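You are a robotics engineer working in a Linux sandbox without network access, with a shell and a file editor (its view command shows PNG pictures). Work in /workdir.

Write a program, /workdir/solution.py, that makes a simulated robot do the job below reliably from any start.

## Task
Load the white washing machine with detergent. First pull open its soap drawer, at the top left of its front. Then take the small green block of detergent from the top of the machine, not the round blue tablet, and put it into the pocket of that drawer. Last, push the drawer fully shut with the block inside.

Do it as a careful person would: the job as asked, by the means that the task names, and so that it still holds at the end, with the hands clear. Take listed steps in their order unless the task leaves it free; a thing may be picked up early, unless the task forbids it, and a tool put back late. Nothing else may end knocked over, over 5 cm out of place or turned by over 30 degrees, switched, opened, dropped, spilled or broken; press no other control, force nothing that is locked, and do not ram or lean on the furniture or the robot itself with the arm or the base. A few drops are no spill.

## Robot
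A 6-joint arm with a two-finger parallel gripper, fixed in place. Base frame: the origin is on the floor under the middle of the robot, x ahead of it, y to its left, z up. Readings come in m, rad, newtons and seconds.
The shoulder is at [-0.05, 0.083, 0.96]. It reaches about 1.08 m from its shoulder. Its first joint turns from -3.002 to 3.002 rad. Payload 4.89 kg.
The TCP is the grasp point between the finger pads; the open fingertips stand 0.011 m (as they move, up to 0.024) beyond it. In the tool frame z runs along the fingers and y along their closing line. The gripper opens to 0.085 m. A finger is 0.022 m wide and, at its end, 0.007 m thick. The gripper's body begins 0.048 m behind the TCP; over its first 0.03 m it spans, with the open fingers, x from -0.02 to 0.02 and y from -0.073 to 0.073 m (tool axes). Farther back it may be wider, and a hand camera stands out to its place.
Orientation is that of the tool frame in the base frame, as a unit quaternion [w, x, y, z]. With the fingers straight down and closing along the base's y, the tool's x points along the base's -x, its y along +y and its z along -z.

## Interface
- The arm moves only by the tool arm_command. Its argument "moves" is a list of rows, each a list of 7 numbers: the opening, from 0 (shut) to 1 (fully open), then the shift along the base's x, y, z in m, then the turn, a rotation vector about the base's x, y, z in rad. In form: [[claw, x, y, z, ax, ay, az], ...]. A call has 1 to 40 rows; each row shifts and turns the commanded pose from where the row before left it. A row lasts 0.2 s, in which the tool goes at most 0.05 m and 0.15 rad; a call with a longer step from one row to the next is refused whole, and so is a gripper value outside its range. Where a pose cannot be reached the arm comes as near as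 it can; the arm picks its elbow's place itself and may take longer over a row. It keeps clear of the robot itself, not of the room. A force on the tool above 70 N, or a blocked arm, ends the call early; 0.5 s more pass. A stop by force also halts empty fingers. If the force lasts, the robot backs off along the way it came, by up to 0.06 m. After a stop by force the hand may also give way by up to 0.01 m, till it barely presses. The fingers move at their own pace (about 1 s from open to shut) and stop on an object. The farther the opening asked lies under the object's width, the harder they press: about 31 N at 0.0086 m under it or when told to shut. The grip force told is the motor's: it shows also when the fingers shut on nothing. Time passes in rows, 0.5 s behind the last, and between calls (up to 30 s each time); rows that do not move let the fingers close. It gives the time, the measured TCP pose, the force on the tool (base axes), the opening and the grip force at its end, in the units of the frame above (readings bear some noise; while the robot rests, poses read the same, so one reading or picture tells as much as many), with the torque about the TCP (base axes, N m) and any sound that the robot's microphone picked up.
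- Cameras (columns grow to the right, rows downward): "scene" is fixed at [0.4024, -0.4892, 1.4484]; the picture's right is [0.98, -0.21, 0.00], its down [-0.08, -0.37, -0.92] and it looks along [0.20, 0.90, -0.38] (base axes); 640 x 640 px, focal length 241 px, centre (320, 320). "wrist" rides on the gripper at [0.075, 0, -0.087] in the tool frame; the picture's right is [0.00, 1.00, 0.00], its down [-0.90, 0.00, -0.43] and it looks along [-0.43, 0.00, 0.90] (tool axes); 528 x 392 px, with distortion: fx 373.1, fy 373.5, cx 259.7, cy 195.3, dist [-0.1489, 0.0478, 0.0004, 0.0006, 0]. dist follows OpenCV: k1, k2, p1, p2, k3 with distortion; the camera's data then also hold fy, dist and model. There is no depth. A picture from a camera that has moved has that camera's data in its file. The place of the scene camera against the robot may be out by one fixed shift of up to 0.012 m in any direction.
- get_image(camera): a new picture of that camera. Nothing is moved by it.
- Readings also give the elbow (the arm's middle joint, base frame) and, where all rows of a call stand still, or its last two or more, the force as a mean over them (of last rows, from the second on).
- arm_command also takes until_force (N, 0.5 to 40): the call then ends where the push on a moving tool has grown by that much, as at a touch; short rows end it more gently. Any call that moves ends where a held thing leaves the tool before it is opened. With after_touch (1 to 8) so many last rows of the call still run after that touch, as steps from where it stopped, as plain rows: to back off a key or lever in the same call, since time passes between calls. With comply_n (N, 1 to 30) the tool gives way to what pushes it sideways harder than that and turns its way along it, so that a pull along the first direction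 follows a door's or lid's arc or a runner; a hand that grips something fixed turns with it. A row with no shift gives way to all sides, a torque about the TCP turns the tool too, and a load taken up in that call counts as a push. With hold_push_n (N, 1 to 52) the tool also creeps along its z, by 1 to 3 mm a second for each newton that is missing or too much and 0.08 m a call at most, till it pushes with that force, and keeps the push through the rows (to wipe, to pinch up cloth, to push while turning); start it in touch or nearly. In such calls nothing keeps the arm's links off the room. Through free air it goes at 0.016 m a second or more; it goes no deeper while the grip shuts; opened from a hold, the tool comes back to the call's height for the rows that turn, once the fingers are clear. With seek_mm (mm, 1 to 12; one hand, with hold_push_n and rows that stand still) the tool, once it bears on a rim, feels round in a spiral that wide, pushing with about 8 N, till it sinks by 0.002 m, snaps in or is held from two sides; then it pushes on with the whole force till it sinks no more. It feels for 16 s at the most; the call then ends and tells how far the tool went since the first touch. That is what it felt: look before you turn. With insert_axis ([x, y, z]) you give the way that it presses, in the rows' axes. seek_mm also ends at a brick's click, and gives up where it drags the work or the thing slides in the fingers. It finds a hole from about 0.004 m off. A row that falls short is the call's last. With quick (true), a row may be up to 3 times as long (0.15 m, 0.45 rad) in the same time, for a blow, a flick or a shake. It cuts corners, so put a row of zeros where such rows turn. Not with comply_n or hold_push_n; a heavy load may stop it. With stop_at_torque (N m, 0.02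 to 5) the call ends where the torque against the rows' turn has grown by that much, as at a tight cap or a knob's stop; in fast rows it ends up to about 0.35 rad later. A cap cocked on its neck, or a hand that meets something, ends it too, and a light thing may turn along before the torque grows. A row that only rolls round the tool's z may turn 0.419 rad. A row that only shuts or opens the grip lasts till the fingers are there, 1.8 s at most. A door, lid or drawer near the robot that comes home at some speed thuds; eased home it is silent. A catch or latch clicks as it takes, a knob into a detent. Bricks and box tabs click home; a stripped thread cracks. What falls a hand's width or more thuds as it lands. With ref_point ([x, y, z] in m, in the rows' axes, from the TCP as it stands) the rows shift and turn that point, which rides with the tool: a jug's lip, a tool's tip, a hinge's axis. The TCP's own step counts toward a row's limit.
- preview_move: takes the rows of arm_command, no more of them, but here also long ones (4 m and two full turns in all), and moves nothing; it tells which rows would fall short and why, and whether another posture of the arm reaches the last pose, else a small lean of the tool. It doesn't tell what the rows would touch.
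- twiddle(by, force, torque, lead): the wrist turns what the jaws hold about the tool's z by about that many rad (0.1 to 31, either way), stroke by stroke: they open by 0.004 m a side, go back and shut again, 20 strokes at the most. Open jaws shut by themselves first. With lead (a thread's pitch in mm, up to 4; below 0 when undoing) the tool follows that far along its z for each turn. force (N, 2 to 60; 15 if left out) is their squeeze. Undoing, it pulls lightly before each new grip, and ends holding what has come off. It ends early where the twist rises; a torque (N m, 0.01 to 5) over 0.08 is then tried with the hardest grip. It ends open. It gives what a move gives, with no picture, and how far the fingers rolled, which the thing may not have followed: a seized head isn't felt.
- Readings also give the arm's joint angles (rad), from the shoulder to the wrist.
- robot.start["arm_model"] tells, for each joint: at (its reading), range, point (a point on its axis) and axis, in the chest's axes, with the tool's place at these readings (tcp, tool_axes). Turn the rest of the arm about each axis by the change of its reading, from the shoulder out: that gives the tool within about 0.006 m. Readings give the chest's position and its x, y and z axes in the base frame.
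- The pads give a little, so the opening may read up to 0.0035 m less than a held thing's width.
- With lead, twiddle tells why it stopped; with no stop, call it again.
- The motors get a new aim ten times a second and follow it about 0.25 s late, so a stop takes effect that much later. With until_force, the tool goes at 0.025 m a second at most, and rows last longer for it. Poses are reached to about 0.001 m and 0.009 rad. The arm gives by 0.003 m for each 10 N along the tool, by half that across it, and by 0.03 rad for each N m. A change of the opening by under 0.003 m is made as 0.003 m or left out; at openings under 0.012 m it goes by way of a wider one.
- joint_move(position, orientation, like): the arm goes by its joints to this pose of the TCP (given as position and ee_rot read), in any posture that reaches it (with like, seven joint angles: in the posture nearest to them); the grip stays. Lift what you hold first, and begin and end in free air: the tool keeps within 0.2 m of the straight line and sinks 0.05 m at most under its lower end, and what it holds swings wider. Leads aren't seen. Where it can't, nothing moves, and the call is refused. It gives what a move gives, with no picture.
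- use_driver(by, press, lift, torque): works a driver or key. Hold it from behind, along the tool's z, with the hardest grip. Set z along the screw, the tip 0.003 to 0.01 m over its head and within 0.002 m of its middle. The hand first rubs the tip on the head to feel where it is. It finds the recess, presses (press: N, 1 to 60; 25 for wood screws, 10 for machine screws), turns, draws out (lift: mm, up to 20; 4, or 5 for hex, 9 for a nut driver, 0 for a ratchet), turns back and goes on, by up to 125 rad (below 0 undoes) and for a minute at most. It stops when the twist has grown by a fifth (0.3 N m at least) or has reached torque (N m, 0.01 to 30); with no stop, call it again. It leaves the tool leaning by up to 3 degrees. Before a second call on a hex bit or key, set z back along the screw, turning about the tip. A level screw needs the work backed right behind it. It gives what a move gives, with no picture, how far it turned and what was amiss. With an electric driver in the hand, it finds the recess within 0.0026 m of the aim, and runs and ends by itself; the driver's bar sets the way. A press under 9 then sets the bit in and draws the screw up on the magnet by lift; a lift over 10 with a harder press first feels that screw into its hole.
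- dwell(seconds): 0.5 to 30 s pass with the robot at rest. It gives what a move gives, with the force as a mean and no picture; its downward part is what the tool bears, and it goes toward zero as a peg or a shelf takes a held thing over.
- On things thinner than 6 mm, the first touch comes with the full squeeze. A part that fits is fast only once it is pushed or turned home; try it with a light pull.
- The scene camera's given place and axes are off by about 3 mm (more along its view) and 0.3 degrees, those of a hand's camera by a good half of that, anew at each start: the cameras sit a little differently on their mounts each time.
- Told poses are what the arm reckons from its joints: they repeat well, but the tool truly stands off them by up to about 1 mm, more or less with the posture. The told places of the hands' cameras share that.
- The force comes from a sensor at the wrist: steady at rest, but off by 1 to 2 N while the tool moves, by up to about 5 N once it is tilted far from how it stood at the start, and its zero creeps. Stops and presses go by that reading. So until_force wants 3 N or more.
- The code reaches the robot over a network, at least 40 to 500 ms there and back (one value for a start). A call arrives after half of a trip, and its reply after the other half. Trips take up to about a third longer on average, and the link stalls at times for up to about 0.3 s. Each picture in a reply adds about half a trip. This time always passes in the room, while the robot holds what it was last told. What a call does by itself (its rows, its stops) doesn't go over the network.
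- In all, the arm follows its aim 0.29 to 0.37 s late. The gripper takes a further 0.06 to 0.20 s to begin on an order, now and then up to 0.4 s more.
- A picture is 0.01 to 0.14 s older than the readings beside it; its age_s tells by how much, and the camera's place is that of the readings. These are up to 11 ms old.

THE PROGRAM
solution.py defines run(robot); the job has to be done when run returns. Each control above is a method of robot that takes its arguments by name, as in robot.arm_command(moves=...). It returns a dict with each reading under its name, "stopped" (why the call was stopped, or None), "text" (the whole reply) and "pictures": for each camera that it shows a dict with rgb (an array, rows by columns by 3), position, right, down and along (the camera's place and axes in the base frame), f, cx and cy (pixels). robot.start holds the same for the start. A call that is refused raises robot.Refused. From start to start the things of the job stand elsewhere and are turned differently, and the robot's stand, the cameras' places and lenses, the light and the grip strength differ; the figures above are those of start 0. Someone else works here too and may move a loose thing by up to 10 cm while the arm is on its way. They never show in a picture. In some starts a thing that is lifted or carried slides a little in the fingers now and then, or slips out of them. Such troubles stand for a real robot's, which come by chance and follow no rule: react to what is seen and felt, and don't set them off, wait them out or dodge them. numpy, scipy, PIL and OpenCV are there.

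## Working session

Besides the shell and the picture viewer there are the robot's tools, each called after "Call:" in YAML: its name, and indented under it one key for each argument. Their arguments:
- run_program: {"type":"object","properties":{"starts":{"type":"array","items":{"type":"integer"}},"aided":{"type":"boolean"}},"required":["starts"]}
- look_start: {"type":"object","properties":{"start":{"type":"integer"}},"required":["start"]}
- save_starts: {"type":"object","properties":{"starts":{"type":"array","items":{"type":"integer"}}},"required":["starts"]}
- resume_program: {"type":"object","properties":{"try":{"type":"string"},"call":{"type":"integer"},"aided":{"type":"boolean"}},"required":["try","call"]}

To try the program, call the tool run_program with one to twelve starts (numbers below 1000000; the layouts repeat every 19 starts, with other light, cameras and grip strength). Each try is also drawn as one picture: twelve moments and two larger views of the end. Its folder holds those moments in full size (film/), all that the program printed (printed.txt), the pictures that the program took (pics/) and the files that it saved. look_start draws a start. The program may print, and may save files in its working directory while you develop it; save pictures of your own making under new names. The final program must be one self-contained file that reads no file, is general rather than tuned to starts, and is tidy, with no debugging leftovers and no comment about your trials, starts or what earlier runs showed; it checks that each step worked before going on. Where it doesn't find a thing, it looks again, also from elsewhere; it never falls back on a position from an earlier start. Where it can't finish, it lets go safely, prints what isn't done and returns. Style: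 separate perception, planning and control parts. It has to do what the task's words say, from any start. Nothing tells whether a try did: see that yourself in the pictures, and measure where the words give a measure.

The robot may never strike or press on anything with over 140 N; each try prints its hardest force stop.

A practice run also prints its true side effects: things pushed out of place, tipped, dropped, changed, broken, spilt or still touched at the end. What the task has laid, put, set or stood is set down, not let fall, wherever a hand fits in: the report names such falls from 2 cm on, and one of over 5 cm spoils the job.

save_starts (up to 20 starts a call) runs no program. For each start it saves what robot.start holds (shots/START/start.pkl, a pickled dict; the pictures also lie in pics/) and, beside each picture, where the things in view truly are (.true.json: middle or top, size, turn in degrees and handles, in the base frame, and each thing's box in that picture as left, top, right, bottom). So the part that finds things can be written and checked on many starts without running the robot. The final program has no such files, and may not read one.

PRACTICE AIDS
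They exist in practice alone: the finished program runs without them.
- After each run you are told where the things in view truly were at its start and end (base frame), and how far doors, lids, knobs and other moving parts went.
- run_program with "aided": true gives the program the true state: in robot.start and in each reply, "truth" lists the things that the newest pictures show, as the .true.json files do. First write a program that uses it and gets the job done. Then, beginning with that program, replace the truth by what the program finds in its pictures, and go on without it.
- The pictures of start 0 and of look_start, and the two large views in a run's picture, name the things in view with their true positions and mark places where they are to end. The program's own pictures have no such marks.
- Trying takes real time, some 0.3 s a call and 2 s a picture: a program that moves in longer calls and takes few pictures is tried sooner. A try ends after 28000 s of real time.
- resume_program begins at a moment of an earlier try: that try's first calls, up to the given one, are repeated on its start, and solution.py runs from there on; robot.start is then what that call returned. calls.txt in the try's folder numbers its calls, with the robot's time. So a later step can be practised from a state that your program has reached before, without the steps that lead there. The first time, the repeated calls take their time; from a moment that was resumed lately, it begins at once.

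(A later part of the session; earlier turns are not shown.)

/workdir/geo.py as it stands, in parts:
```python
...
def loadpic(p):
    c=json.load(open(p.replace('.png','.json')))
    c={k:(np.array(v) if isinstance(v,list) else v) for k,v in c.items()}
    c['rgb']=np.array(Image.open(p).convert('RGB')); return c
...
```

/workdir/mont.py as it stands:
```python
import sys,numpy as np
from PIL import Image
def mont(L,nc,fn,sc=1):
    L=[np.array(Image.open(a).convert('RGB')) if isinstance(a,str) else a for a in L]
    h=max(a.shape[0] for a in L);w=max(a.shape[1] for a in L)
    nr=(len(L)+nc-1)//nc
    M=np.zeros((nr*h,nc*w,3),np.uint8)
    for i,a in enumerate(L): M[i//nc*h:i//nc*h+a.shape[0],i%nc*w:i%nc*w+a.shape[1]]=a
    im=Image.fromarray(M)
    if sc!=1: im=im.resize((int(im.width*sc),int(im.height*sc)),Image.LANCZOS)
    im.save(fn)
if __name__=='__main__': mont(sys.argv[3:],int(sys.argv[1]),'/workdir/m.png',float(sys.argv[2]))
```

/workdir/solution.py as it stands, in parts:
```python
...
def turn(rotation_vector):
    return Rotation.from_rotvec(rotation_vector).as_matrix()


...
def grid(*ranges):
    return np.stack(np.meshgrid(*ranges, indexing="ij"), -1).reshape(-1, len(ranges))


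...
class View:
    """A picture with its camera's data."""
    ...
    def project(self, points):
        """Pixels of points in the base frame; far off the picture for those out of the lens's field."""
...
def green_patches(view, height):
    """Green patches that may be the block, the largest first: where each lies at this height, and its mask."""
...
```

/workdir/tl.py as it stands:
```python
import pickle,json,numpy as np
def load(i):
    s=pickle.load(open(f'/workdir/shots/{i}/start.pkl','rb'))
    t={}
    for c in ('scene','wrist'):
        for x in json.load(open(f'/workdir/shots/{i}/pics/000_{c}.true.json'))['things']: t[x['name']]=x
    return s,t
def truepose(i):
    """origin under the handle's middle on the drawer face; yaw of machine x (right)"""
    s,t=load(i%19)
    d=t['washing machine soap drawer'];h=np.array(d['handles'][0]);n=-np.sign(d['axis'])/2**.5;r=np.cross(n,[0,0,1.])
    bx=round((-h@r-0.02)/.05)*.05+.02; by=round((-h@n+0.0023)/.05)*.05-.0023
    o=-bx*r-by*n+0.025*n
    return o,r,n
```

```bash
    return [leaned_to_reach(Pose(machine.to_base(point), turn(Z * bearing) @ turn(first + share * (last - first)) @ HAND_DOWN))
            for point, share in zip(points, turned)]


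def straight_path(start, end, step):
    shift, spin = end.position - start.position, turn_between(start.axes, end.axes)
    count = int(np.ceil(max(1, np.linalg.norm(shift) / step, np.linalg.norm(spin) / 0.12)))
    return [Pose(start.position + shift * share, turn(spin * share) @ start.axes)
            for share in np.linspace(0, 1, count + 1)[1:]]


def swing_path(start, end):
    """A way round the arm's first axis, on which the wrist never winds past its ends."""
    def polar(pose):
        x, y, z = pose.position - ARM_ROOT
        bearing = np.arctan2(y, x)
        return np.array([bearing, np.hypot(x, y), z, *turn_between(HAND_DOWN, turn(-Z * bearing) @ pose.axes)])

    def pose_at(numbers):
        heading = turn(Z * numbers[0])
        return Pose(ARM_ROOT + heading @ [numbers[1], 0, numbers[2]], heading @ turn(numbers[3:]) @ HAND_DOWN)

    first, last = polar(start), polar(end)
    change = last - first
    length = np.linalg.norm(change[:3] * [max(first[1], last[1]), 1, 1])
    count = int(np.ceil(max(1, length / 0.04, (abs(change[0]) + np.linalg.norm(change[3:])) / 0.13)))
    return [leaned_to_reach(pose_at(first + change * share)) for share in np.linspace(0, 1, count + 1)[1:-1]] + [end]

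E
cat > src/30_control.py <<'E'

# ---------------------------------------------------------------- control

class Arm:
    """Sends paths of poses to the robot and keeps track of the commanded pose."""

    def __init__(self, robot):
        self.robot = robot
        self.readings = robot.start
        self.opening = FULL_OPENING
        self.aim = self.pose

    @property
    def pose(self):
        w, x, y, z = self.readings["ee_rot"]
        return Pose(np.array(self.readings["position"], float), Rotation.from_quat([x, y, z, w]).as_matrix())

    @property
    def width(self):
        return self.readings["width"]

    def follow(self, poses, **options):
        """Go through the poses; gives why the robot stopped early, or None."""
        steps, last = [], self.aim
        for pose in poses:
            steps += straight_path(last, pose, 0.045)
            last = pose
        for first in range(0, len(steps), 40):
            chunk = [self.aim] + steps[first:first + 40]
            rows = [[float(value) for value in (self.opening / FULL_OPENING, *(end.position - start.position),
                                                *turn_between(start.axes, end.axes))]
                    for start, end in zip(chunk, chunk[1:])]
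            self.readings = self.robot.arm_command(moves=rows, **options)
            stopped = self.readings["stopped"]
            TRACE(self, stopped)  # DEV
            self.aim = self.pose if stopped or "out of reach" in self.readings["text"] else chunk[-1]
            if stopped:
                return stopped
        return None

    def slide(self, shift, step=0.02, **options):
        return self.follow(straight_path(self.aim, self.aim.shifted(shift), step), **options)

    def go(self, pose):
        """Swing to a pose through free air, and make sure of being there."""
        for _ in range(3):
            stopped = self.follow(swing_path(self.aim, pose))
            if stopped:
                raise Trouble(f"the arm met something on its way ({stopped})")
            if np.linalg.norm(self.pose.position - pose.position) < 0.003:
                return
            self.aim = self.pose

    def grip(self, opening):
        self.opening = opening
        self.follow([self.aim])

    def look(self, pose=None):
        if pose is not None:
            self.go(pose)
        return View(self.robot.get_image(camera="wrist")["pictures"]["wrist"]).hide_hand()

    def look_at_scene(self):
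        return View(self.robot.get_image(camera="scene")["pictures"]["scene"])

E
cat > src/40_job.py <<'E'

# ---------------------------------------------------------------- the job's steps

class Job:
    def __init__(self, robot):
        self.arm = Arm(robot)
        self.machine = None
        self.pitch = None
        self.travel = 0.0

    def hand_place(self):
        return self.machine.from_base(self.arm.pose.position)

    def go(self, pose):
        """Go to a pose; deep over the machine, where things may hang above it, the hand stays low."""
        ends = self.machine.from_base([self.arm.aim.position, pose.position])
        deep, near = ends[np.argsort(-ends[:, 1])]
        if deep[1] > LOW_ZONE_Y and near[2] > LOW_ZONE_HEIGHT:
            axes = pose.axes if ends[1, 1] > ends[0, 1] else self.arm.aim.axes
            self.arm.go(leaned_to_reach(Pose(self.machine.to_base([deep[0], LOW_ZONE_Y, LOW_ZONE_HEIGHT]), axes)))
        self.arm.go(pose)

    def look(self, eye, target):
        self.arm.opening = FULL_OPENING
        self.go(camera_pose(self.machine, eye, target))
        return self.arm.look()

    def locate_machine(self):
        """Guess the machine's place from afar, then measure it from near; look around if it is not found."""
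        pictures = self.arm.robot.start["pictures"]
        views = [View(pictures["scene"]), View(pictures["wrist"]).hide_hand()]
        for bearing in (0.0, 0.8, 1.6, -0.8, -1.6, None):
            for guess in guess_machine(views)[:2]:
                front = self.arm.look(camera_pose(guess, *FRONT_VIEW))
                place, agreement = find_machine(front, guess)
                LOG("front", guess.numbers, place.numbers, agreement)  # DEV
                if agreement > 0.6:
                    near = self.arm.look(camera_pose(place, *HANDLE_VIEW))
                    place, agreement = fit_machine([front, near], place)
                    LOG("near", place.numbers, agreement)  # DEV
                    if agreement > 0.6:
                        self.machine, self.pitch = place, choose_pitch(place)
                        return
            if bearing is not None:
                views = views[1:] + [self.arm.look(search_pose(bearing))]
                views.insert(0, self.arm.look_at_scene())
        raise Trouble("the white washing machine was not found")

    def see_drawer(self):
        """Measure in a picture how far the drawer stands out."""
        for view in DRAWER_VIEWS:
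            travel = drawer_travel(self.look(*view), self.machine)
            LOG("seen travel", travel)  # DEV
            if travel is not None:
                return travel
        return None

    def felt_travel(self):
        """How far the drawer stands out, with the open upper finger on its face."""
        return -self.hand_place()[1] - face_beyond_tcp(self.pitch)

    def reach_for_handle(self):
        """Bring the open fingers just before the drawer's handle."""
        ready = handle_pose(self.machine, self.pitch, self.travel + 0.04)
        self.arm.opening = HANDLE_OPENING
        self.go(Pose(ready.position + 0.13 * Z, ready.axes))
        self.arm.go(ready)

    def leave_handle(self):
        self.arm.grip(HANDLE_OPENING)
        self.arm.slide(-0.04 * self.machine.inward)
        self.arm.slide(0.15 * Z, step=0.04)

    def pull_handle(self):
        """Feel for the drawer's face, pinch the handle and pull to the end stop; tells if it held to the end."""
        arm, inward = self.arm, self.machine.inward
        self.reach_for_handle()
        arm.slide(0.03 * inward, step=0.005, until_force=5)
        if self.travel < 0.01:
            touched = arm.slide(0.022 * inward, step=0.002, until_force=5)
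            LOG("touch", self.felt_travel())  # DEV
            if not touched or abs(self.felt_travel()) > 0.012:
                return False
            self.machine = self.machine.shifted(-self.felt_travel() * inward)
            self.travel = 0.0
        arm.follow([handle_pose(self.machine, self.pitch, self.travel)])
        arm.grip(0.0)
        begun, start = self.travel, self.hand_place()[1]

        def holding():
            return 0.02 < arm.width < 0.04

        if holding():
            arm.slide(-min(0.015, STROKE - begun) * inward, step=0.002)
        for _ in range(3):
            self.travel = min(begun + start - self.hand_place()[1], STROKE)
            if not holding() or self.travel > STROKE - 0.005:
                break
            arm.slide(-(STROKE + 0.002 - self.travel) * inward, step=0.005, until_force=8)
        LOG("pulled", self.travel, arm.width)  # DEV
        return holding() and self.travel > STROKE - 0.015

    def open_drawer(self):
        for _ in range(4):
            held = self.pull_handle()
            self.leave_handle()
            seen = self.see_drawer()
            if held and (seen is None or abs(seen - self.travel) < 0.015):
                return
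            if seen is not None:
                self.travel = np.clip(seen, 0, STROKE)
                if seen > STROKE - 0.015:
                    return
        raise Trouble("the drawer did not come open")

    def search_top(self, top):
        """Look over the machine's top, from further places if need be, till the block is seen."""
        for eye, target in TOP_VIEWS:
            view = self.look(eye, target)
            top.add(view)
            block = block_on_top(view, self.machine)
            LOG("survey", block and (block.centre, block.size, np.degrees(np.arctan2(block.axes[1, 0], block.axes[0, 0]))))  # DEV
            if block is not None:
                return block
        return None

    def pick(self, block, top):
        """Home in on the block, which may have been moved, and grip it; tells whether it is held."""
        arm = self.arm
        for _ in range(8):
            grasp = plan_grasp(block, top, arm.aim.axes)
            arm.opening = FULL_OPENING
            self.go(grasp.hover)
            view = arm.look()
            top.add(view)
            block = block_on_top(view, self.machine)
            LOG("hover", block and (block.centre, block.size, np.degrees(np.arctan2(block.axes[1, 0], block.axes[0, 0]))))  # DEV
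            if block is None:
                return False
            grasp = plan_grasp(block, top, arm.aim.axes)
            if not is_near(arm.aim, grasp.hover, 0.015, 0.3):
                continue
            LOG("grasp", grasp.width, grasp.opening, np.degrees(np.arccos(-grasp.pose.axes[2, 2])))  # DEV
            arm.opening = grasp.opening
            arm.follow([grasp.hover] * 3)
            blocked = arm.slide(grasp.pose.position - grasp.hover.position, step=0.005, until_force=5)
            there = block_on_top(arm.look(), self.machine)
            LOG("down", there and (there.centre, there.size, np.degrees(np.arctan2(there.axes[1, 0], there.axes[0, 0]))))  # DEV
            if not blocked and there is not None and np.linalg.norm((there.centre - block.centre)[:2]) < 0.007:
                arm.grip(0.0)
                LOG("grip", arm.width)  # DEV
                if abs(arm.width - grasp.width) < 0.005:
                    return True
                arm.grip(grasp.opening)
            arm.follow(straight_path(arm.aim, grasp.hover, 0.02))
            block = there or block
        return False

    def holds_block(self):
        return self.arm.width > BLOCK[2] / 2

    def place(self, top):
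        """Carry the held block to the pocket, lower it till it rests, let go and rise."""
        arm = self.arm
        way = plan_carry(top, self.travel, arm.aim)
        above = way[-1]
        floor = POCKET_FLOOR + fingertip_reach(arm.width)
        lift = straight_path(arm.aim, way[0], 0.01)
        lower = straight_path(above, above.shifted((floor + 0.03 - above.position[2]) * Z), 0.02)
        stopped = arm.follow(lift + way[2:-1:2] + [above, above] + lower)
        if not stopped and self.holds_block():
            arm.slide(-0.033 * Z, step=0.003, until_force=4)
            LOG("set down", self.hand_place(), arm.width)  # DEV
        if self.holds_block() and self.hand_place()[2] > floor + 0.025:
            raise Trouble(f"the block could not be brought to the pocket's floor ({stopped})")
        arm.grip(arm.width + 0.016)
        self.rise()

    def rise(self):
        arm = self.arm
        arm.follow([leaned_to_reach(pose) for pose in
                    straight_path(arm.aim, arm.aim.shifted(max(TOP + 0.09 - arm.aim.position[2], 0) * Z), 0.02)])

    def pocket_is_loaded(self):
        return any(block_in_pocket(self.look(*view), self.machine, self.travel) for view in POCKET_VIEWS)

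    def load_block(self):
        for _ in range(8):
            top = TopMap(self.machine)
            block = self.search_top(top)
            if block is not None and not self.pick(block, top):
                continue
            if block is not None:
                self.place(top)
            if self.pocket_is_loaded():
                return
            if block is None:
                raise Trouble("the green block was not found")
        raise Trouble("the green block did not get into the pocket")

    def push_drawer(self, force):
        """Push the drawer in with a fingertip, easing it home; gives the gap that was felt at the end."""
        arm, inward = self.arm, self.machine.inward
        self.reach_for_handle()
        if not arm.slide((self.travel + 0.025) * inward, step=0.005, until_force=force):
            arm.slide(0.03 * inward, step=0.0015, until_force=force)
        self.travel = self.felt_travel()
        LOG("pushed", self.travel)  # DEV
        self.leave_handle()

    def shut_drawer(self):
        for force in (18, 26, 34):
            self.push_drawer(force)
            seen = self.see_drawer()
            if seen is not None and seen > max(self.travel, 0) + 0.01:
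                self.travel = seen
            elif self.travel < 0.002:
                return
        raise Trouble("the drawer did not go fully shut")


def is_near(first, second, distance, angle):
    return (np.linalg.norm(first.position - second.position) < distance
            and np.linalg.norm(turn_between(first.axes, second.axes)) < angle)


def run(robot):
    job = Job(robot)
    steps = [("find the machine", job.locate_machine), ("open the drawer", job.open_drawer),
             ("put the block in the pocket", job.load_block), ("shut the drawer", job.shut_drawer)]
    for index, (_, step) in enumerate(steps):
        try:
            step()
        except (Trouble, robot.Refused) as trouble:
            print(f"Stopped: {trouble}. Not done: {', '.join(name for name, _ in steps[index:])}.")
            return
    print("Done: the block is in the pocket and the drawer is shut.")
E
cat > src/dev.py <<'E'


_DEV = open("log.txt", "w")
np.set_printoptions(precision=4, suppress=True, linewidth=200)
def LOG(*a):
    print(*a, file=_DEV, flush=True)
def TRACE(arm, stopped):
    l = arm.readings
    extra = [x for x in l['text'].split('\n') if x.split(':')[0] not in ('time_s','position','ee_rot','wrist_force','wrist_torque','width','finger_force','joint angles','elbow','chest position','chest axes',"joints allow a turn about the tool's z of",'mean force')]
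    print('   .', l['time_s'], l['position'], l['wrist_force'], l['width'], l['joint angles'], file=_DEV, flush=True)
    if extra: print('   !', l['time_s'], [x[:110] for x in extra], file=_DEV, flush=True)
E
cat > build.sh <<'E'
#!/bin/bash
cd /workdir
if [ "$1" = dev ]; then cat src/[0-9]*.py src/dev.py > solution.py; else cat src/[0-9]*.py | grep -v '# DEV$' > solution.py; fi
python3 -c "import ast;ast.parse(open('solution.py').read())"
E
chmod +x build.sh; ./build.sh; cat > t_block.py <<'E'
import sys,time,glob
from solution import *
from tl import load,truepose
from geo import loadpic
from mont import mont
import kin
np.set_printoptions(precision=1,suppress=True,linewidth=200)
ims=[]
for i in (1,3,8,14,16,18):
    o,r,n=truepose(i);T=Place([*o,np.arctan2(r[1],r[0])])
    b=load(i)[1].get('laundry tablet') or load(i+19)[1]['laundry tablet']
    F=sorted(glob.glob(f'runs/005_start{i}/pics/*wrist.png'));V=[View(loadpic(f)).hide_hand() for f in F]
    print(i,'travel',[drawer_travel(V[k],T) for k in (1,2,4)],[block_in_pocket(V[4],T,.2)])
    top=TopMap(T)
    for k in (1,5):
        t=time.time();B=block_on_top(V[k],T);top.add(V[k])
        print('   ',B and ((B.centre-b['centre'])*1000,B.size*1000,round((np.degrees(np.arctan2(B.axes[1,0],B.axes[0,0]))-b['yaw']+90)%180-90)),f'{time.time()-t:.2f}s',np.percentile(greenness(V[k]),[99,99.5,99.9,100])*100)
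    B=B or block_on_top(V[1],T)
    t=time.time();g=plan_grasp(B,top,HAND_DOWN);way=plan_carry(top,.2,g.pose)
    print('   grasp',g.width,g.opening,np.degrees(np.arccos(-g.pose.axes[2,2])),'way',len(way),all(map(reachable,way)),max(p.position[2] for p in way),f'{time.time()-t:.2f}s',np.degrees(choose_pitch(T)))
    im=cv2.resize(np.clip(top.distance*4000,0,255).astype(np.uint8).T,None,fx=2,fy=2);im=np.dstack([im]*3)
    for p in way: cv2.circle(im,tuple(((T.from_base(p.position)[:2]-top.cells[0,0,:2])/.002).astype(int)),2,(255,0,0),-1)
    ims.append(im[::-1])
mont(ims,6,'m.png')
E
python3 t_block.py
```

```text
1 travel [np.float64(0.0025000000000000126), np.float64(0.0015000000000000117), np.float64(0.19700000000000017)] [False]
    (array([ 3.4, -0. ,  0.5]), array([36., 26., 15.]), 12) 0.13s [ 5.5  6.1 33.4 35.5]
    (array([3. , 0.5, 0.5]), array([36., 26., 15.]), -3) 0.14s [ 4.9 16.5 35.5 36.6]
   grasp 0.026 0.05 4.999999999999919 way 30 True 0.8988015317958171 0.04s 14.999999999999998
3 travel [np.float64(0.0010000000000000113), np.float64(0.0005000000000000109), np.float64(0.19750000000000018)] [False]
    (array([-0.3,  6.1,  0.5]), array([36., 26., 15.]), -15) 0.13s [ 4.5  4.7 29.1 34.3]
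    (array([-2.5,  4. ,  0.5]), array([36., 26., 15.]), 0) 0.13s [ 1.   1.6 33.6 35.1]
   grasp 0.026 0.05 9.999999999999975 way 20 True 0.8994746994190956 0.03s 14.999999999999998
8 travel [np.float64(0.006000000000000016), np.float64(0.006000000000000016), np.float64(0.1931428571428573)] [False]
    (array([-0.9, -0.5,  0.5]), array([36., 26., 15.]), -12) 0.13s [ 4.7  5.2 32.2 34.6]
    (array([-1.3, -1.3,  0.5]), array([36., 26., 15.]), -4) 0.13s [ 1.1  8.5 34.2 35.2]
   grasp 0.026 0.05 0.0 way 19 True 0.898 0.03s 14.999999999999998
14 travel [np.float64(-0.00049999999999999), np.float64(-0.00049999999999999), np.float64(0.19650000000000017)] [False]
    (array([3.7, 2.2, 0.5]), array([36., 26., 15.]), -12) 0.13s [ 4.7  5.2 33.  35.9]
    (array([3.1, 1.7, 0.5]), array([36., 26., 15.]), 6) 0.13s [ 1.6  5.1 34.8 36.7]
   grasp 0.026 0.05 0.0 way 46 True 0.898 0.04s 14.999999999999998
16 travel [np.float64(0.0035000000000000135), np.float64(0.0025000000000000126), np.float64(0.19850000000000018)] [False]
    (array([-2.4,  2.6,  0.5]), array([36., 26., 15.]), -12) 0.13s [ 4.6  5.  32.3 35.2]
    (array([-1.6,  2.5,  0.5]), array([36., 26., 15.]), -1) 0.14s [ 1.8  7.2 34.1 36.2]
   grasp 0.036 0.06 9.999999999999975 way 37 True 0.8985508940696363 0.03s 14.999999999999998
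18 travel [np.float64(0.0010000000000000113), np.float64(0.0005000000000000109), np.float64(0.19700000000000017)] [False]
    (array([ 5.2, -5.6,  0.5]), array([36., 26., 15.]), 30) 0.13s [ 0.2  0.4 17.2 33.5]
    (array([ 2.4, -4.3,  0.5]), array([36., 26., 15.]), 15) 0.13s [ 0.2  0.3 33.  34.9]
   grasp 0.026 0.041999999999999996 0.0 way 63 True 0.9359999999999999 0.04s 14.999999999999998
```

View /workdir/m.png

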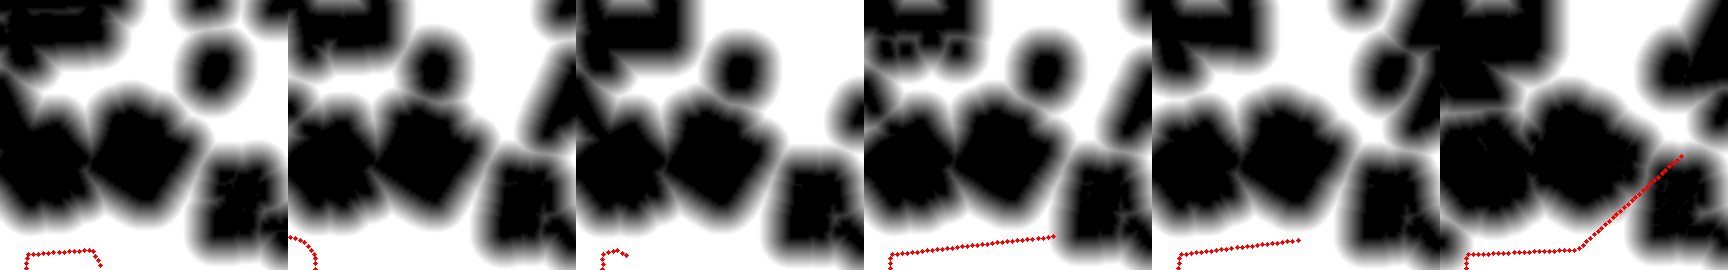

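```bash
cd /workdir; ./build.sh dev
```

```text
(no output)
```

Call:
run_program:
  starts: [0,1,18]

```text
start 0: the program ran to its end; ended at 119 s after 41 calls; force stops 0; side effects: none; picture: runs/006_start0/film.png
truly, at the start (base frame, m): washing machine soap drawer middle [0.489, 0.794, 0.77], slid to 0.0 (shut 0.0, open 0.2); laundry tablet middle [0.48, 0.793, 0.857], turned -14.0 degrees; washing machine program dial middle [0.552, 0.601, 0.776], turned to 0.0 degrees (shut 0.0, open 315.0)
truly, at the end (base frame, m): washing machine soap drawer middle [0.489, 0.794, 0.77], slid to 0.0 (shut 0.0, open 0.2); washing machine program dial middle [0.552, 0.601, 0.776], turned to 0.0 degrees (shut 0.0, open 315.0)
truly, parts that move: washing machine soap drawer slides from 0 (shut) to 200 (open) mm: 0 at the start, 0 to 200 on the way, 0 at the end; washing machine program dial turns from 0 (shut) to 315 (open) degrees: 0 at the start, 0 to 0 on the way, 0 at the end; washing machine power button slides from 0 (shut) to 2 (open) mm: -0 at the start, -0 to -0 on the way, -0 at the end; washing machine door turns from 0 (shut) to 92 (open) degrees: 0 at the start, 0 to 0 on the way, 0 at the end; salt lid turns from 0 (shut) to 85 (open) degrees: -0 at the start, -0 to -0 on the way, -0 at the end
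Done: the block is in the pocket and the drawer is shut.

start 1: the program ran to its end; ended at 111 s after 42 calls; force stops 0; side effects: none; picture: runs/006_start1/film.png
truly, at the start (base frame, m): washing machine soap drawer middle [0.454, 0.9, 0.77], slid to 0.0 (shut 0.0, open 0.2); washing machine program dial middle [0.517, 0.708, 0.776], turned to 0.0 degrees (shut 0.0, open 315.0)
truly, at the end (base frame, m): washing machine soap drawer middle [0.454, 0.9, 0.77], slid to 0.0 (shut 0.0, open 0.2); washing machine program dial middle [0.517, 0.708, 0.776], turned to 0.0 degrees (shut 0.0, open 315.0)
truly, parts that move: washing machine soap drawer slides from 0 (shut) to 200 (open) mm: 0 at the start, 0 to 200 on the way, 0 at the end; washing machine program dial turns from 0 (shut) to 315 (open) degrees: 0 at the start, 0 to 0 on the way, 0 at the end; washing machine power button slides from 0 (shut) to 2 (open) mm: -0 at the start, -0 to -0 on the way, -0 at the end; washing machine door turns from 0 (shut) to 92 (open) degrees: 0 at the start, 0 to 0 on the way, 0 at the end; salt lid turns from 0 (shut) to 85 (open) degrees: -0 at the start, -0 to -0 on the way, -0 at the end; washing machine start button slides from 0 (shut) to 2 (open) mm: -0 at the start, -0 to -0 on the way, -0 at the end
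Done: the block is in the pocket and the drawer is shut.

start 18: the program ran to its end; ended at 115 s after 45 calls; force stops 0; side effects: none; picture: runs/006_start18/film.png
truly, at the start (base frame, m): washing machine soap drawer middle [0.829, -0.1, 0.77], slid to 0.0 (shut 0.0, open 0.2); laundry tablet middle [0.667, -0.477, 0.857], turned 171.0 degrees; washing machine program dial middle [0.637, -0.163, 0.776], turned to 0.0 degrees (shut 0.0, open 315.0)
truly, at the end (base frame, m): washing machine soap drawer middle [0.829, -0.1, 0.77], slid to -0.0 (shut 0.0, open 0.2); washing machine program dial middle [0.637, -0.163, 0.776], turned to 0.0 degrees (shut 0.0, open 315.0)
truly, parts that move: washing machine soap drawer slides from 0 (shut) to 200 (open) mm: 0 at the start, 0 to 200 on the way, -0 at the end; washing machine program dial turns from 0 (shut) to 315 (open) degrees: 0 at the start, 0 to 0 on the way, 0 at the end; washing machine power button slides from 0 (shut) to 2 (open) mm: -0 at the start, -0 to -0 on the way, -0 at the end; washing machine door turns from 0 (shut) to 92 (open) degrees: 0 at the start, 0 to 0 on the way, 0 at the end; salt lid turns from 0 (shut) to 85 (open) degrees: -0 at the start, -0 to -0 on the way, -0 at the end; washing machine start button slides from 0 (shut) to 2 (open) mm: -0 at the start, -0 to -0 on the way, -0 at the end; tumble dryer water tank slides from 0 (shut) to 200 (open) mm: 0 at the start, 0 to 0 on the way, 0 at the end; washing machine water valve turns from 0 (shut) to 90 (open) degrees: 90 at the start, 90 to 90 on the way, 90 at the end
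Done: the block is in the pocket and the drawer is shut.
```

```bash
cd /workdir; ls runs/006_start0; cut -c1-150 runs/006_start0/log.txt; for s in 1 18; do grep -v '^   \.' runs/006_start$s/log.txt | grep -v 'force on the tool changed'| cut -c1-150; done;  python3 mont.py 4 0.8 $(for s in 0 1 18; do ls runs/006_start$s/pics/*wrist.png | tail -5 | head -4; done)
```

```text
calls.txt
film
film.png
log.txt
pics
printed.txt
solution.py
   . 5.0 [0.389, 0.4323, 1.1518] [0.3, 0.3, 0.2] 0.0853 [0.675, -0.037, 0.0, 1.655, 1.84, 1.581, -0.159]
front [0.4225 0.725  0.     5.5411] [0.429  0.7411 0.     5.503 ] 0.8880866425992779
   . 8.2 [0.3389, 0.6078, 0.9276] [0.6, -0.4, 0.7] 0.0853 [0.97, 0.393, 0.0, 1.885, 2.745, 1.655, 0.161]
near [0.4288 0.7418 0.     5.5015] 0.8810679611650486
   . 15.3 [0.3773, 0.6909, 0.8911] [1.1, -0.9, 1.8] 0.0512 [1.04, 0.929, 0.0, 1.784, 4.011, 1.813, 1.637]
   . 17.1 [0.3778, 0.6918, 0.7607] [1.3, -1.1, 2.0] 0.0512 [1.04, 1.222, 0.0, 1.649, 4.17, 1.813, 1.635]
   . 19.5 [0.3994, 0.7117, 0.7611] [0.8, -1.5, 1.8] 0.0512 [1.025, 1.239, 0.0, 1.569, 4.105, 1.799, 1.632]
   . 22.2 [0.4081, 0.7212, 0.7606] [-0.2, -2.7, 1.8] 0.0512 [1.021, 1.25, 0.0, 1.527, 4.079, 1.794, 1.63]
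   ! 22.2 ['stopped in row 9: the force on the tool changed by as much as was asked; the commanded pose now lies on the ro']
touch 0.0002916046854786816
   . 23.3 [0.4067, 0.7196, 0.7609] [1.1, -0.8, 1.7] 0.0512 [1.021, 1.248, 0.0, 1.536, 4.082, 1.794, 1.63]
   . 25.9 [0.4061, 0.7188, 0.7595] [0.0, -2.2, -2.0] 0.028 [1.021, 1.253, 0.0, 1.534, 4.093, 1.796, 1.632]
   . 28.5 [0.3967, 0.7096, 0.7594] [1.9, -1.0, -8.6] 0.028 [1.028, 1.248, 0.0, 1.569, 4.129, 1.801, 1.632]
   . 37.0 [0.2644, 0.5769, 0.7595] [4.0, -1.3, -10.3] 0.0276 [1.145, 1.199, 0.0, 2.026, 4.526, 1.916, 1.665]
pulled 0.2 0.0276
   . 40.3 [0.2642, 0.5767, 0.7583] [1.1, -0.9, 1.7] 0.0512 [1.145, 1.197, 0.0, 2.026, 4.52, 1.915, 1.67]
   . 41.9 [0.2347, 0.5479, 0.7614] [1.1, -0.6, 1.8] 0.0512 [1.187, 1.201, 0.0, 2.11, 4.604, 1.955, 1.682]
   . 43.6 [0.2346, 0.5472, 0.9112] [1.0, -1.3, 1.9] 0.0512 [1.187, 0.757, 0.0, 2.288, 4.328, 1.955, 1.681]
   . 50.1 [0.2454, 0.5583, 1.0066] [0.4, 0.0, 0.1] 0.0853 [1.061, 0.127, 0.0, 1.936, 2.423, 1.667, 0.255]
seen travel 0.19950000000000018
   . 53.8 [0.5267, 0.5714, 1.21] [0.5, -0.3, 0.3] 0.0853 [0.693, 0.401, 0.0, 1.021, 1.737, 1.536, -0.093]
survey (array([0.4796, 0.7989, 0.863 ]), array([0.036, 0.015, 0.026]), np.float64(-12.293194179556938))
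   . 58.0 [0.4785, 0.7925, 0.9422] [0.0, 0.1, 0.0] 0.0853 [0.925, 1.073, 0.0, 0.466, 1.62, 1.536, -0.431]
hover (array([0.4809, 0.7959, 0.8575]), array([0.036, 0.026, 0.015]), np.float64(166.7256931989666))
grasp 0.036 0.06 4.999999999999919
   . 61.1 [0.479, 0.7902, 0.9353] [0.1, 0.2, 0.2] 0.0603 [0.923, 1.065, 0.0, 0.501, 1.646, 1.538, -0.415]
   . 64.7 [0.4802, 0.795, 0.8758] [0.0, 0.2, 0.5] 0.0603 [0.927, 1.101, 0.0, 0.579, 1.763, 1.538, -0.414]
down (array([0.4812, 0.7972, 0.8575]), array([0.036, 0.026, 0.015]), np.float64(166.91506109446374))
   . 67.1 [0.4802, 0.7949, 0.8759] [-0.4, -0.1, 1.0] 0.036 [0.925, 1.101, 0.0, 0.581, 1.763, 1.538, -0.414]
grip 0.036
   . 72.7 [0.3364, 0.7077, 0.7946] [-0.3, -0.1, 0.3] 0.036 [1.019, 0.836, 0.0, 1.295, 2.133, 1.567, -1.335]
   . 76.0 [0.3362, 0.7076, 0.7679] [0.4, 0.3, 0.7] 0.036 [1.019, 0.873, 0.0, 1.306, 2.18, 1.567, -1.335]
   ! 76.0 ['stopped in row 12: the force on the tool changed by as much as was asked; the commanded pose now lies on the r']
set down [-0.0416 -0.0892  0.7679] 0.036
   . 77.4 [0.3362, 0.7076, 0.7679] [0.2, 0.1, 0.0] 0.0519 [1.019, 0.873, 0.0, 1.306, 2.178, 1.567, -1.335]
   . 80.2 [0.3359, 0.7075, 0.9398] [-0.1, -0.1, 0.0] 0.0519 [1.021, 0.688, 0.0, 1.159, 1.848, 1.567, -1.335]
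   . 86.4 [0.3304, 0.7001, 0.9679] [0.1, 0.0, 0.3] 0.0853 [1.018, 0.675, 0.0, 1.093, 1.717, 1.555, 0.22]
   . 91.2 [0.2373, 0.5485, 0.8902] [1.2, -1.1, 2.1] 0.0512 [1.178, 0.831, 0.0, 2.269, 4.395, 1.944, 1.669]
   . 93.0 [0.2375, 0.5494, 0.7603] [0.8, -1.1, 2.0] 0.0512 [1.18, 1.208, 0.0, 2.101, 4.606, 1.948, 1.667]
   . 101.9 [0.3733, 0.689, 0.7603] [-0.1, -2.2, 1.7] 0.0512 [1.045, 1.225, 0.0, 1.656, 4.189, 1.817, 1.63]
   . 104.0 [0.3945, 0.7098, 0.7601] [0.4, -2.3, 1.6] 0.0512 [1.03, 1.244, 0.0, 1.573, 4.126, 1.803, 1.625]
   . 109.8 [0.4136, 0.7304, 0.7611] [-1.8, -4.9, 4.1] 0.054 [1.019, 1.264, 0.0, 1.489, 4.06, 1.792, 1.627]
   ! 109.8 ['heard: click']
pushed -0.010404160057721781
   . 111.0 [0.4135, 0.7304, 0.761] [-2.1, -4.7, 4.1] 0.054 [1.019, 1.264, 0.0, 1.489, 4.06, 1.792, 1.627]
   . 112.5 [0.3865, 0.7029, 0.7604] [1.1, -0.7, 1.8] 0.0512 [1.037, 1.234, 0.0, 1.606, 4.142, 1.808, 1.632]
   . 114.3 [0.3863, 0.7026, 0.91] [1.0, -1.1, 2.2] 0.0512 [1.037, 0.904, 0.0, 1.751, 3.955, 1.808, 1.632]
   . 118.3 [0.245, 0.5595, 1.0065] [0.0, 0.0, 0.6] 0.0853 [1.061, 0.129, 0.0, 1.932, 2.417, 1.663, 0.246]
seen travel -0.0009999999999999905
front [0.385  0.8525 0.     5.4978] [0.3962 0.8436 0.     5.5025] 1.0
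near [0.3955 0.8442 0.     5.5011] 0.9804878048780488
touch -0.0006950214622615386
pulled 0.2 0.0276
seen travel 0.20100000000000018
survey (array([0.4839, 0.7853, 0.8575]), array([0.036, 0.026, 0.015]), np.float64(4.929557375669964))
hover (array([0.4829, 0.7843, 0.8575]), array([0.036, 0.026, 0.015]), np.float64(8.059152363200193))
grasp 0.026 0.05 4.999999999999919
down (array([0.4827, 0.7839, 0.8575]), array([0.036, 0.026, 0.015]), np.float64(7.74968055502595))
grip 0.026
set down [-0.0413 -0.0885  0.7697] 0.026
   ! 101.5 ['heard: click']
pushed -0.010903573412021122
seen travel 0.0025000000000000126
front [ 0.7825 -0.0475  0.      3.9053] [ 0.775 -0.042  0.     3.935] 0.9321428571428572
near [ 0.7759 -0.041   0.      3.9338] 0.9375
touch -0.000207083184870685
pulled 0.2 0.0275
seen travel 0.20150000000000018
survey (array([ 0.6699, -0.4822,  0.8575]), array([0.036, 0.026, 0.015]), np.float64(11.681448188994052))
hover (array([ 0.6671, -0.479 ,  0.8575]), array([0.036, 0.026, 0.015]), np.float64(171.84437049143622))
hover (array([ 0.6686, -0.4779,  0.8575]), array([0.036, 0.026, 0.015]), np.float64(170.35749026381183))
grasp 0.026 0.05 0.0
down (array([ 0.6686, -0.4779,  0.8575]), array([0.036, 0.026, 0.015]), np.float64(171.21725348203864))
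grip 0.0259
set down [-0.0429 -0.0878  0.7665] 0.0259
pushed -0.0033988450117349127
seen travel 0.0015000000000000117
```

View /workdir/m.png

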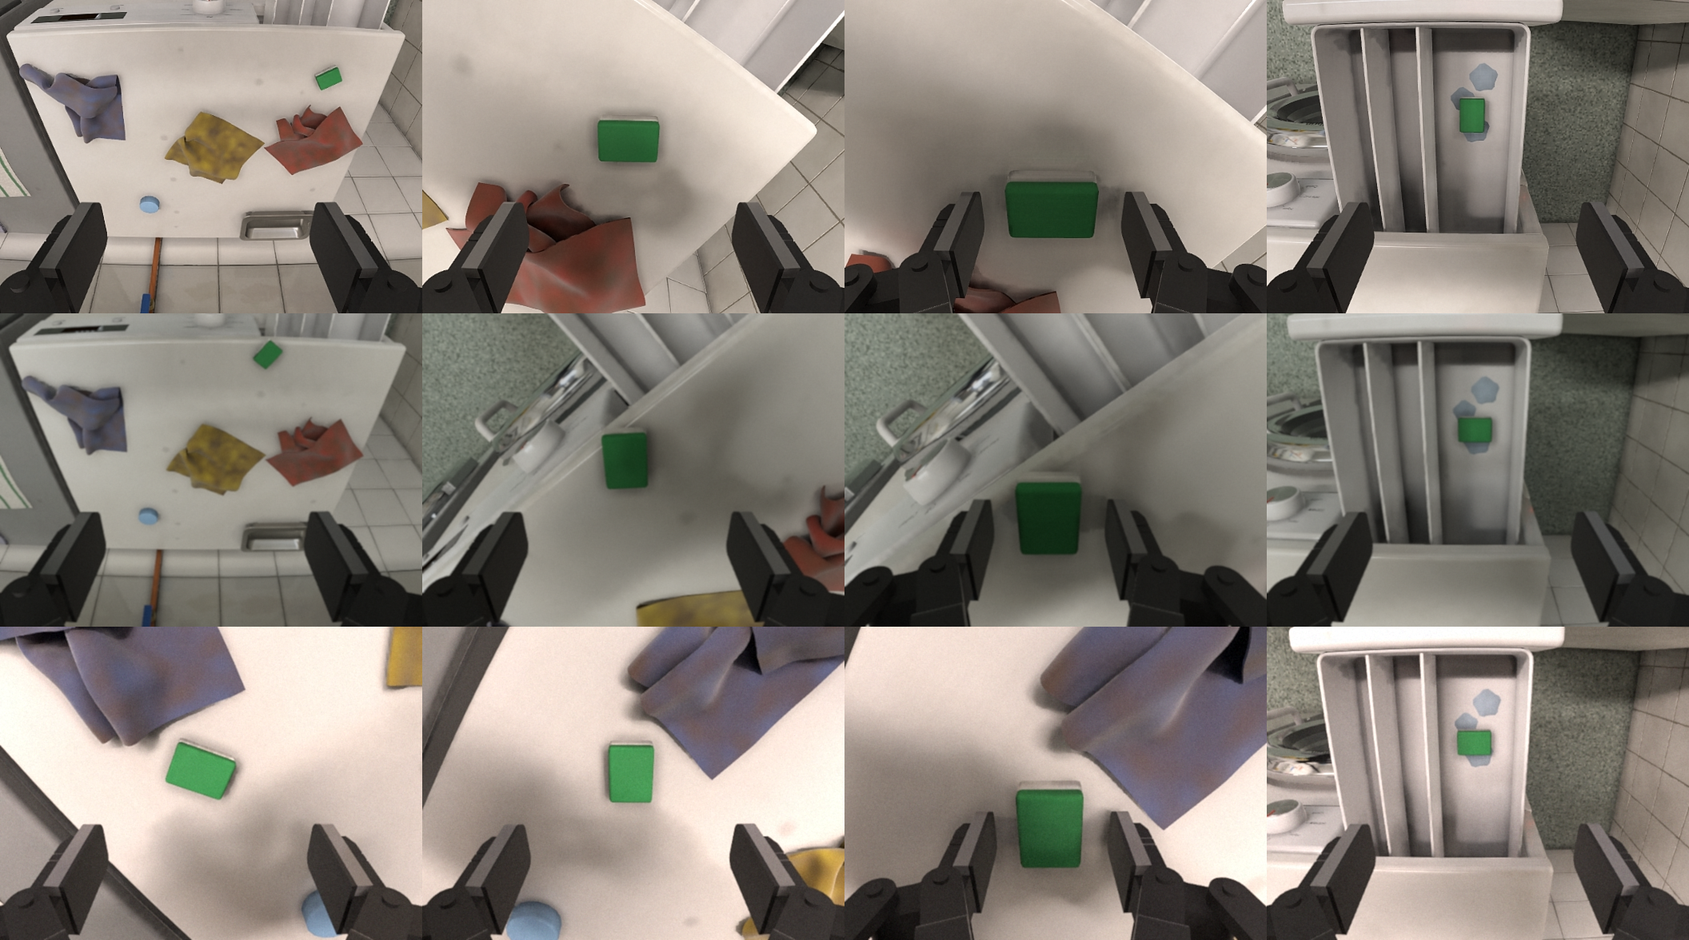

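```bash
cd /workdir; ./build.sh; cat > t_cal.py <<'E'
import glob
from solution import *
from tl import load,truepose
from geo import loadpic
from mont import mont
np.set_printoptions(precision=1,suppress=True,linewidth=200)
ims=[]
for i in (0,1,18):
    b=load(i)[1].get('laundry tablet') or load(i+19)[1]['laundry tablet']
    F=sorted(glob.glob(f'runs/006_start{i}/pics/*wrist.png'))[-5:-2]
    for f in F:
        v=View(loadpic(f));spot,patch=green_patches(v,.86)[0]
        r,c=np.nonzero(patch);corner=np.array([c.min()-25,r.min()-25]).clip(0);W=patch[corner[1]:r.max()+25,corner[0]:c.max()+25].astype(float)
        def mis(p):
            pts=(grid([-.5,.5],[-.5,.5],[0,-1])*p[2:5]/1000)@turn(Z*np.radians(b['yaw'])).T+[*(np.array(b['centre'][:2])+p[:2]/1000),.865]
            d=np.zeros(W.shape,np.uint8);cv2.fillConvexPoly(d,cv2.convexHull(np.rint((v.project(pts)-corner)*16).astype(np.int32)),255,cv2.LINE_AA,4);d=d/255
            return 1-np.minimum(d,W).sum()/np.maximum(d,W).sum()
        x0=np.array([*(spot[:2]-b['centre'][:2])*1000,36,26,5]);R=minimize(mis,x0,method='Nelder-Mead',options={'initial_simplex':x0+np.vstack([np.zeros(5),2*np.eye(5)])})
        print(i,R.x,round(R.fun,3))
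        ims.append(cv2.resize(v.rgb[corner[1]:r.max()+25,corner[0]:c.max()+25].astype(np.uint8),(300,300),interpolation=cv2.INTER_CUBIC))
for i in (3,8,14,16):
    v=View(loadpic(sorted(glob.glob(f'runs/005_start{i}/pics/*wrist.png'))[2]));P=green_patches(v,.86)
    if P:
        r,c=np.nonzero(P[0][1]);ims.append(cv2.resize(v.rgb[max(r.min()-25,0):r.max()+25,c.min()-15:c.max()+15].astype(np.uint8),(300,300),interpolation=cv2.INTER_CUBIC))
mont([ims[2],ims[6],ims[8]]+ims[9:],6,'m.png')
E
python3 t_cal.py
```

```text
0 [-0.6  4.7 33.5 18.9 10.3] 0.049
0 [ 0.7  2.  35.3 23.8  6.8] 0.024
0 [ 0.9  3.2 35.4 23.2  7.9] 0.019
1 [ 2.6  0.4 32.3 21.4  8.4] 0.034
1 [ 0.6 -1.  32.6 24.7  7.5] 0.024
1 [-0.5 -1.2 33.4 24.3  5.9] 0.022
18 [ 0.2 -0.9 34.7 23.5  6.3] 0.023
18 [ 0.3 -0.9 32.9 24.9  6.9] 0.02
18 [-0.1 -0.6 33.2 24.6  6.7] 0.017Traceback (most recent call last):
  File "/workdir/t_cal.py", line 24, in <module>
    r,c=np.nonzero(P[0][1]);ims.append(cv2.resize(v.rgb[max(r.min()-25,0):r.max()+25,c.min()-15:c.max()+15].astype(np.uint8),(300,300),interpolation=cv2.INTER_CUBIC))
                                       ~~~~~~~~~~^^^^^^^^^^^^^^^^^^^^^^^^^^^^^^^^^^^^^^^^^^^^^^^^^^^^^^^^^^^^^^^^^^^^^^^^^^^^^^^^^^^^^^^^^^^^^^^^^^^^^^^^^^^^^^^^^^^^
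cv2.error: OpenCV(4.12.0) /io/opencv/modules/imgproc/src/resize.cpp:4208: error: (-215:Assertion failed) !ssize.empty() in function 'resize'
```

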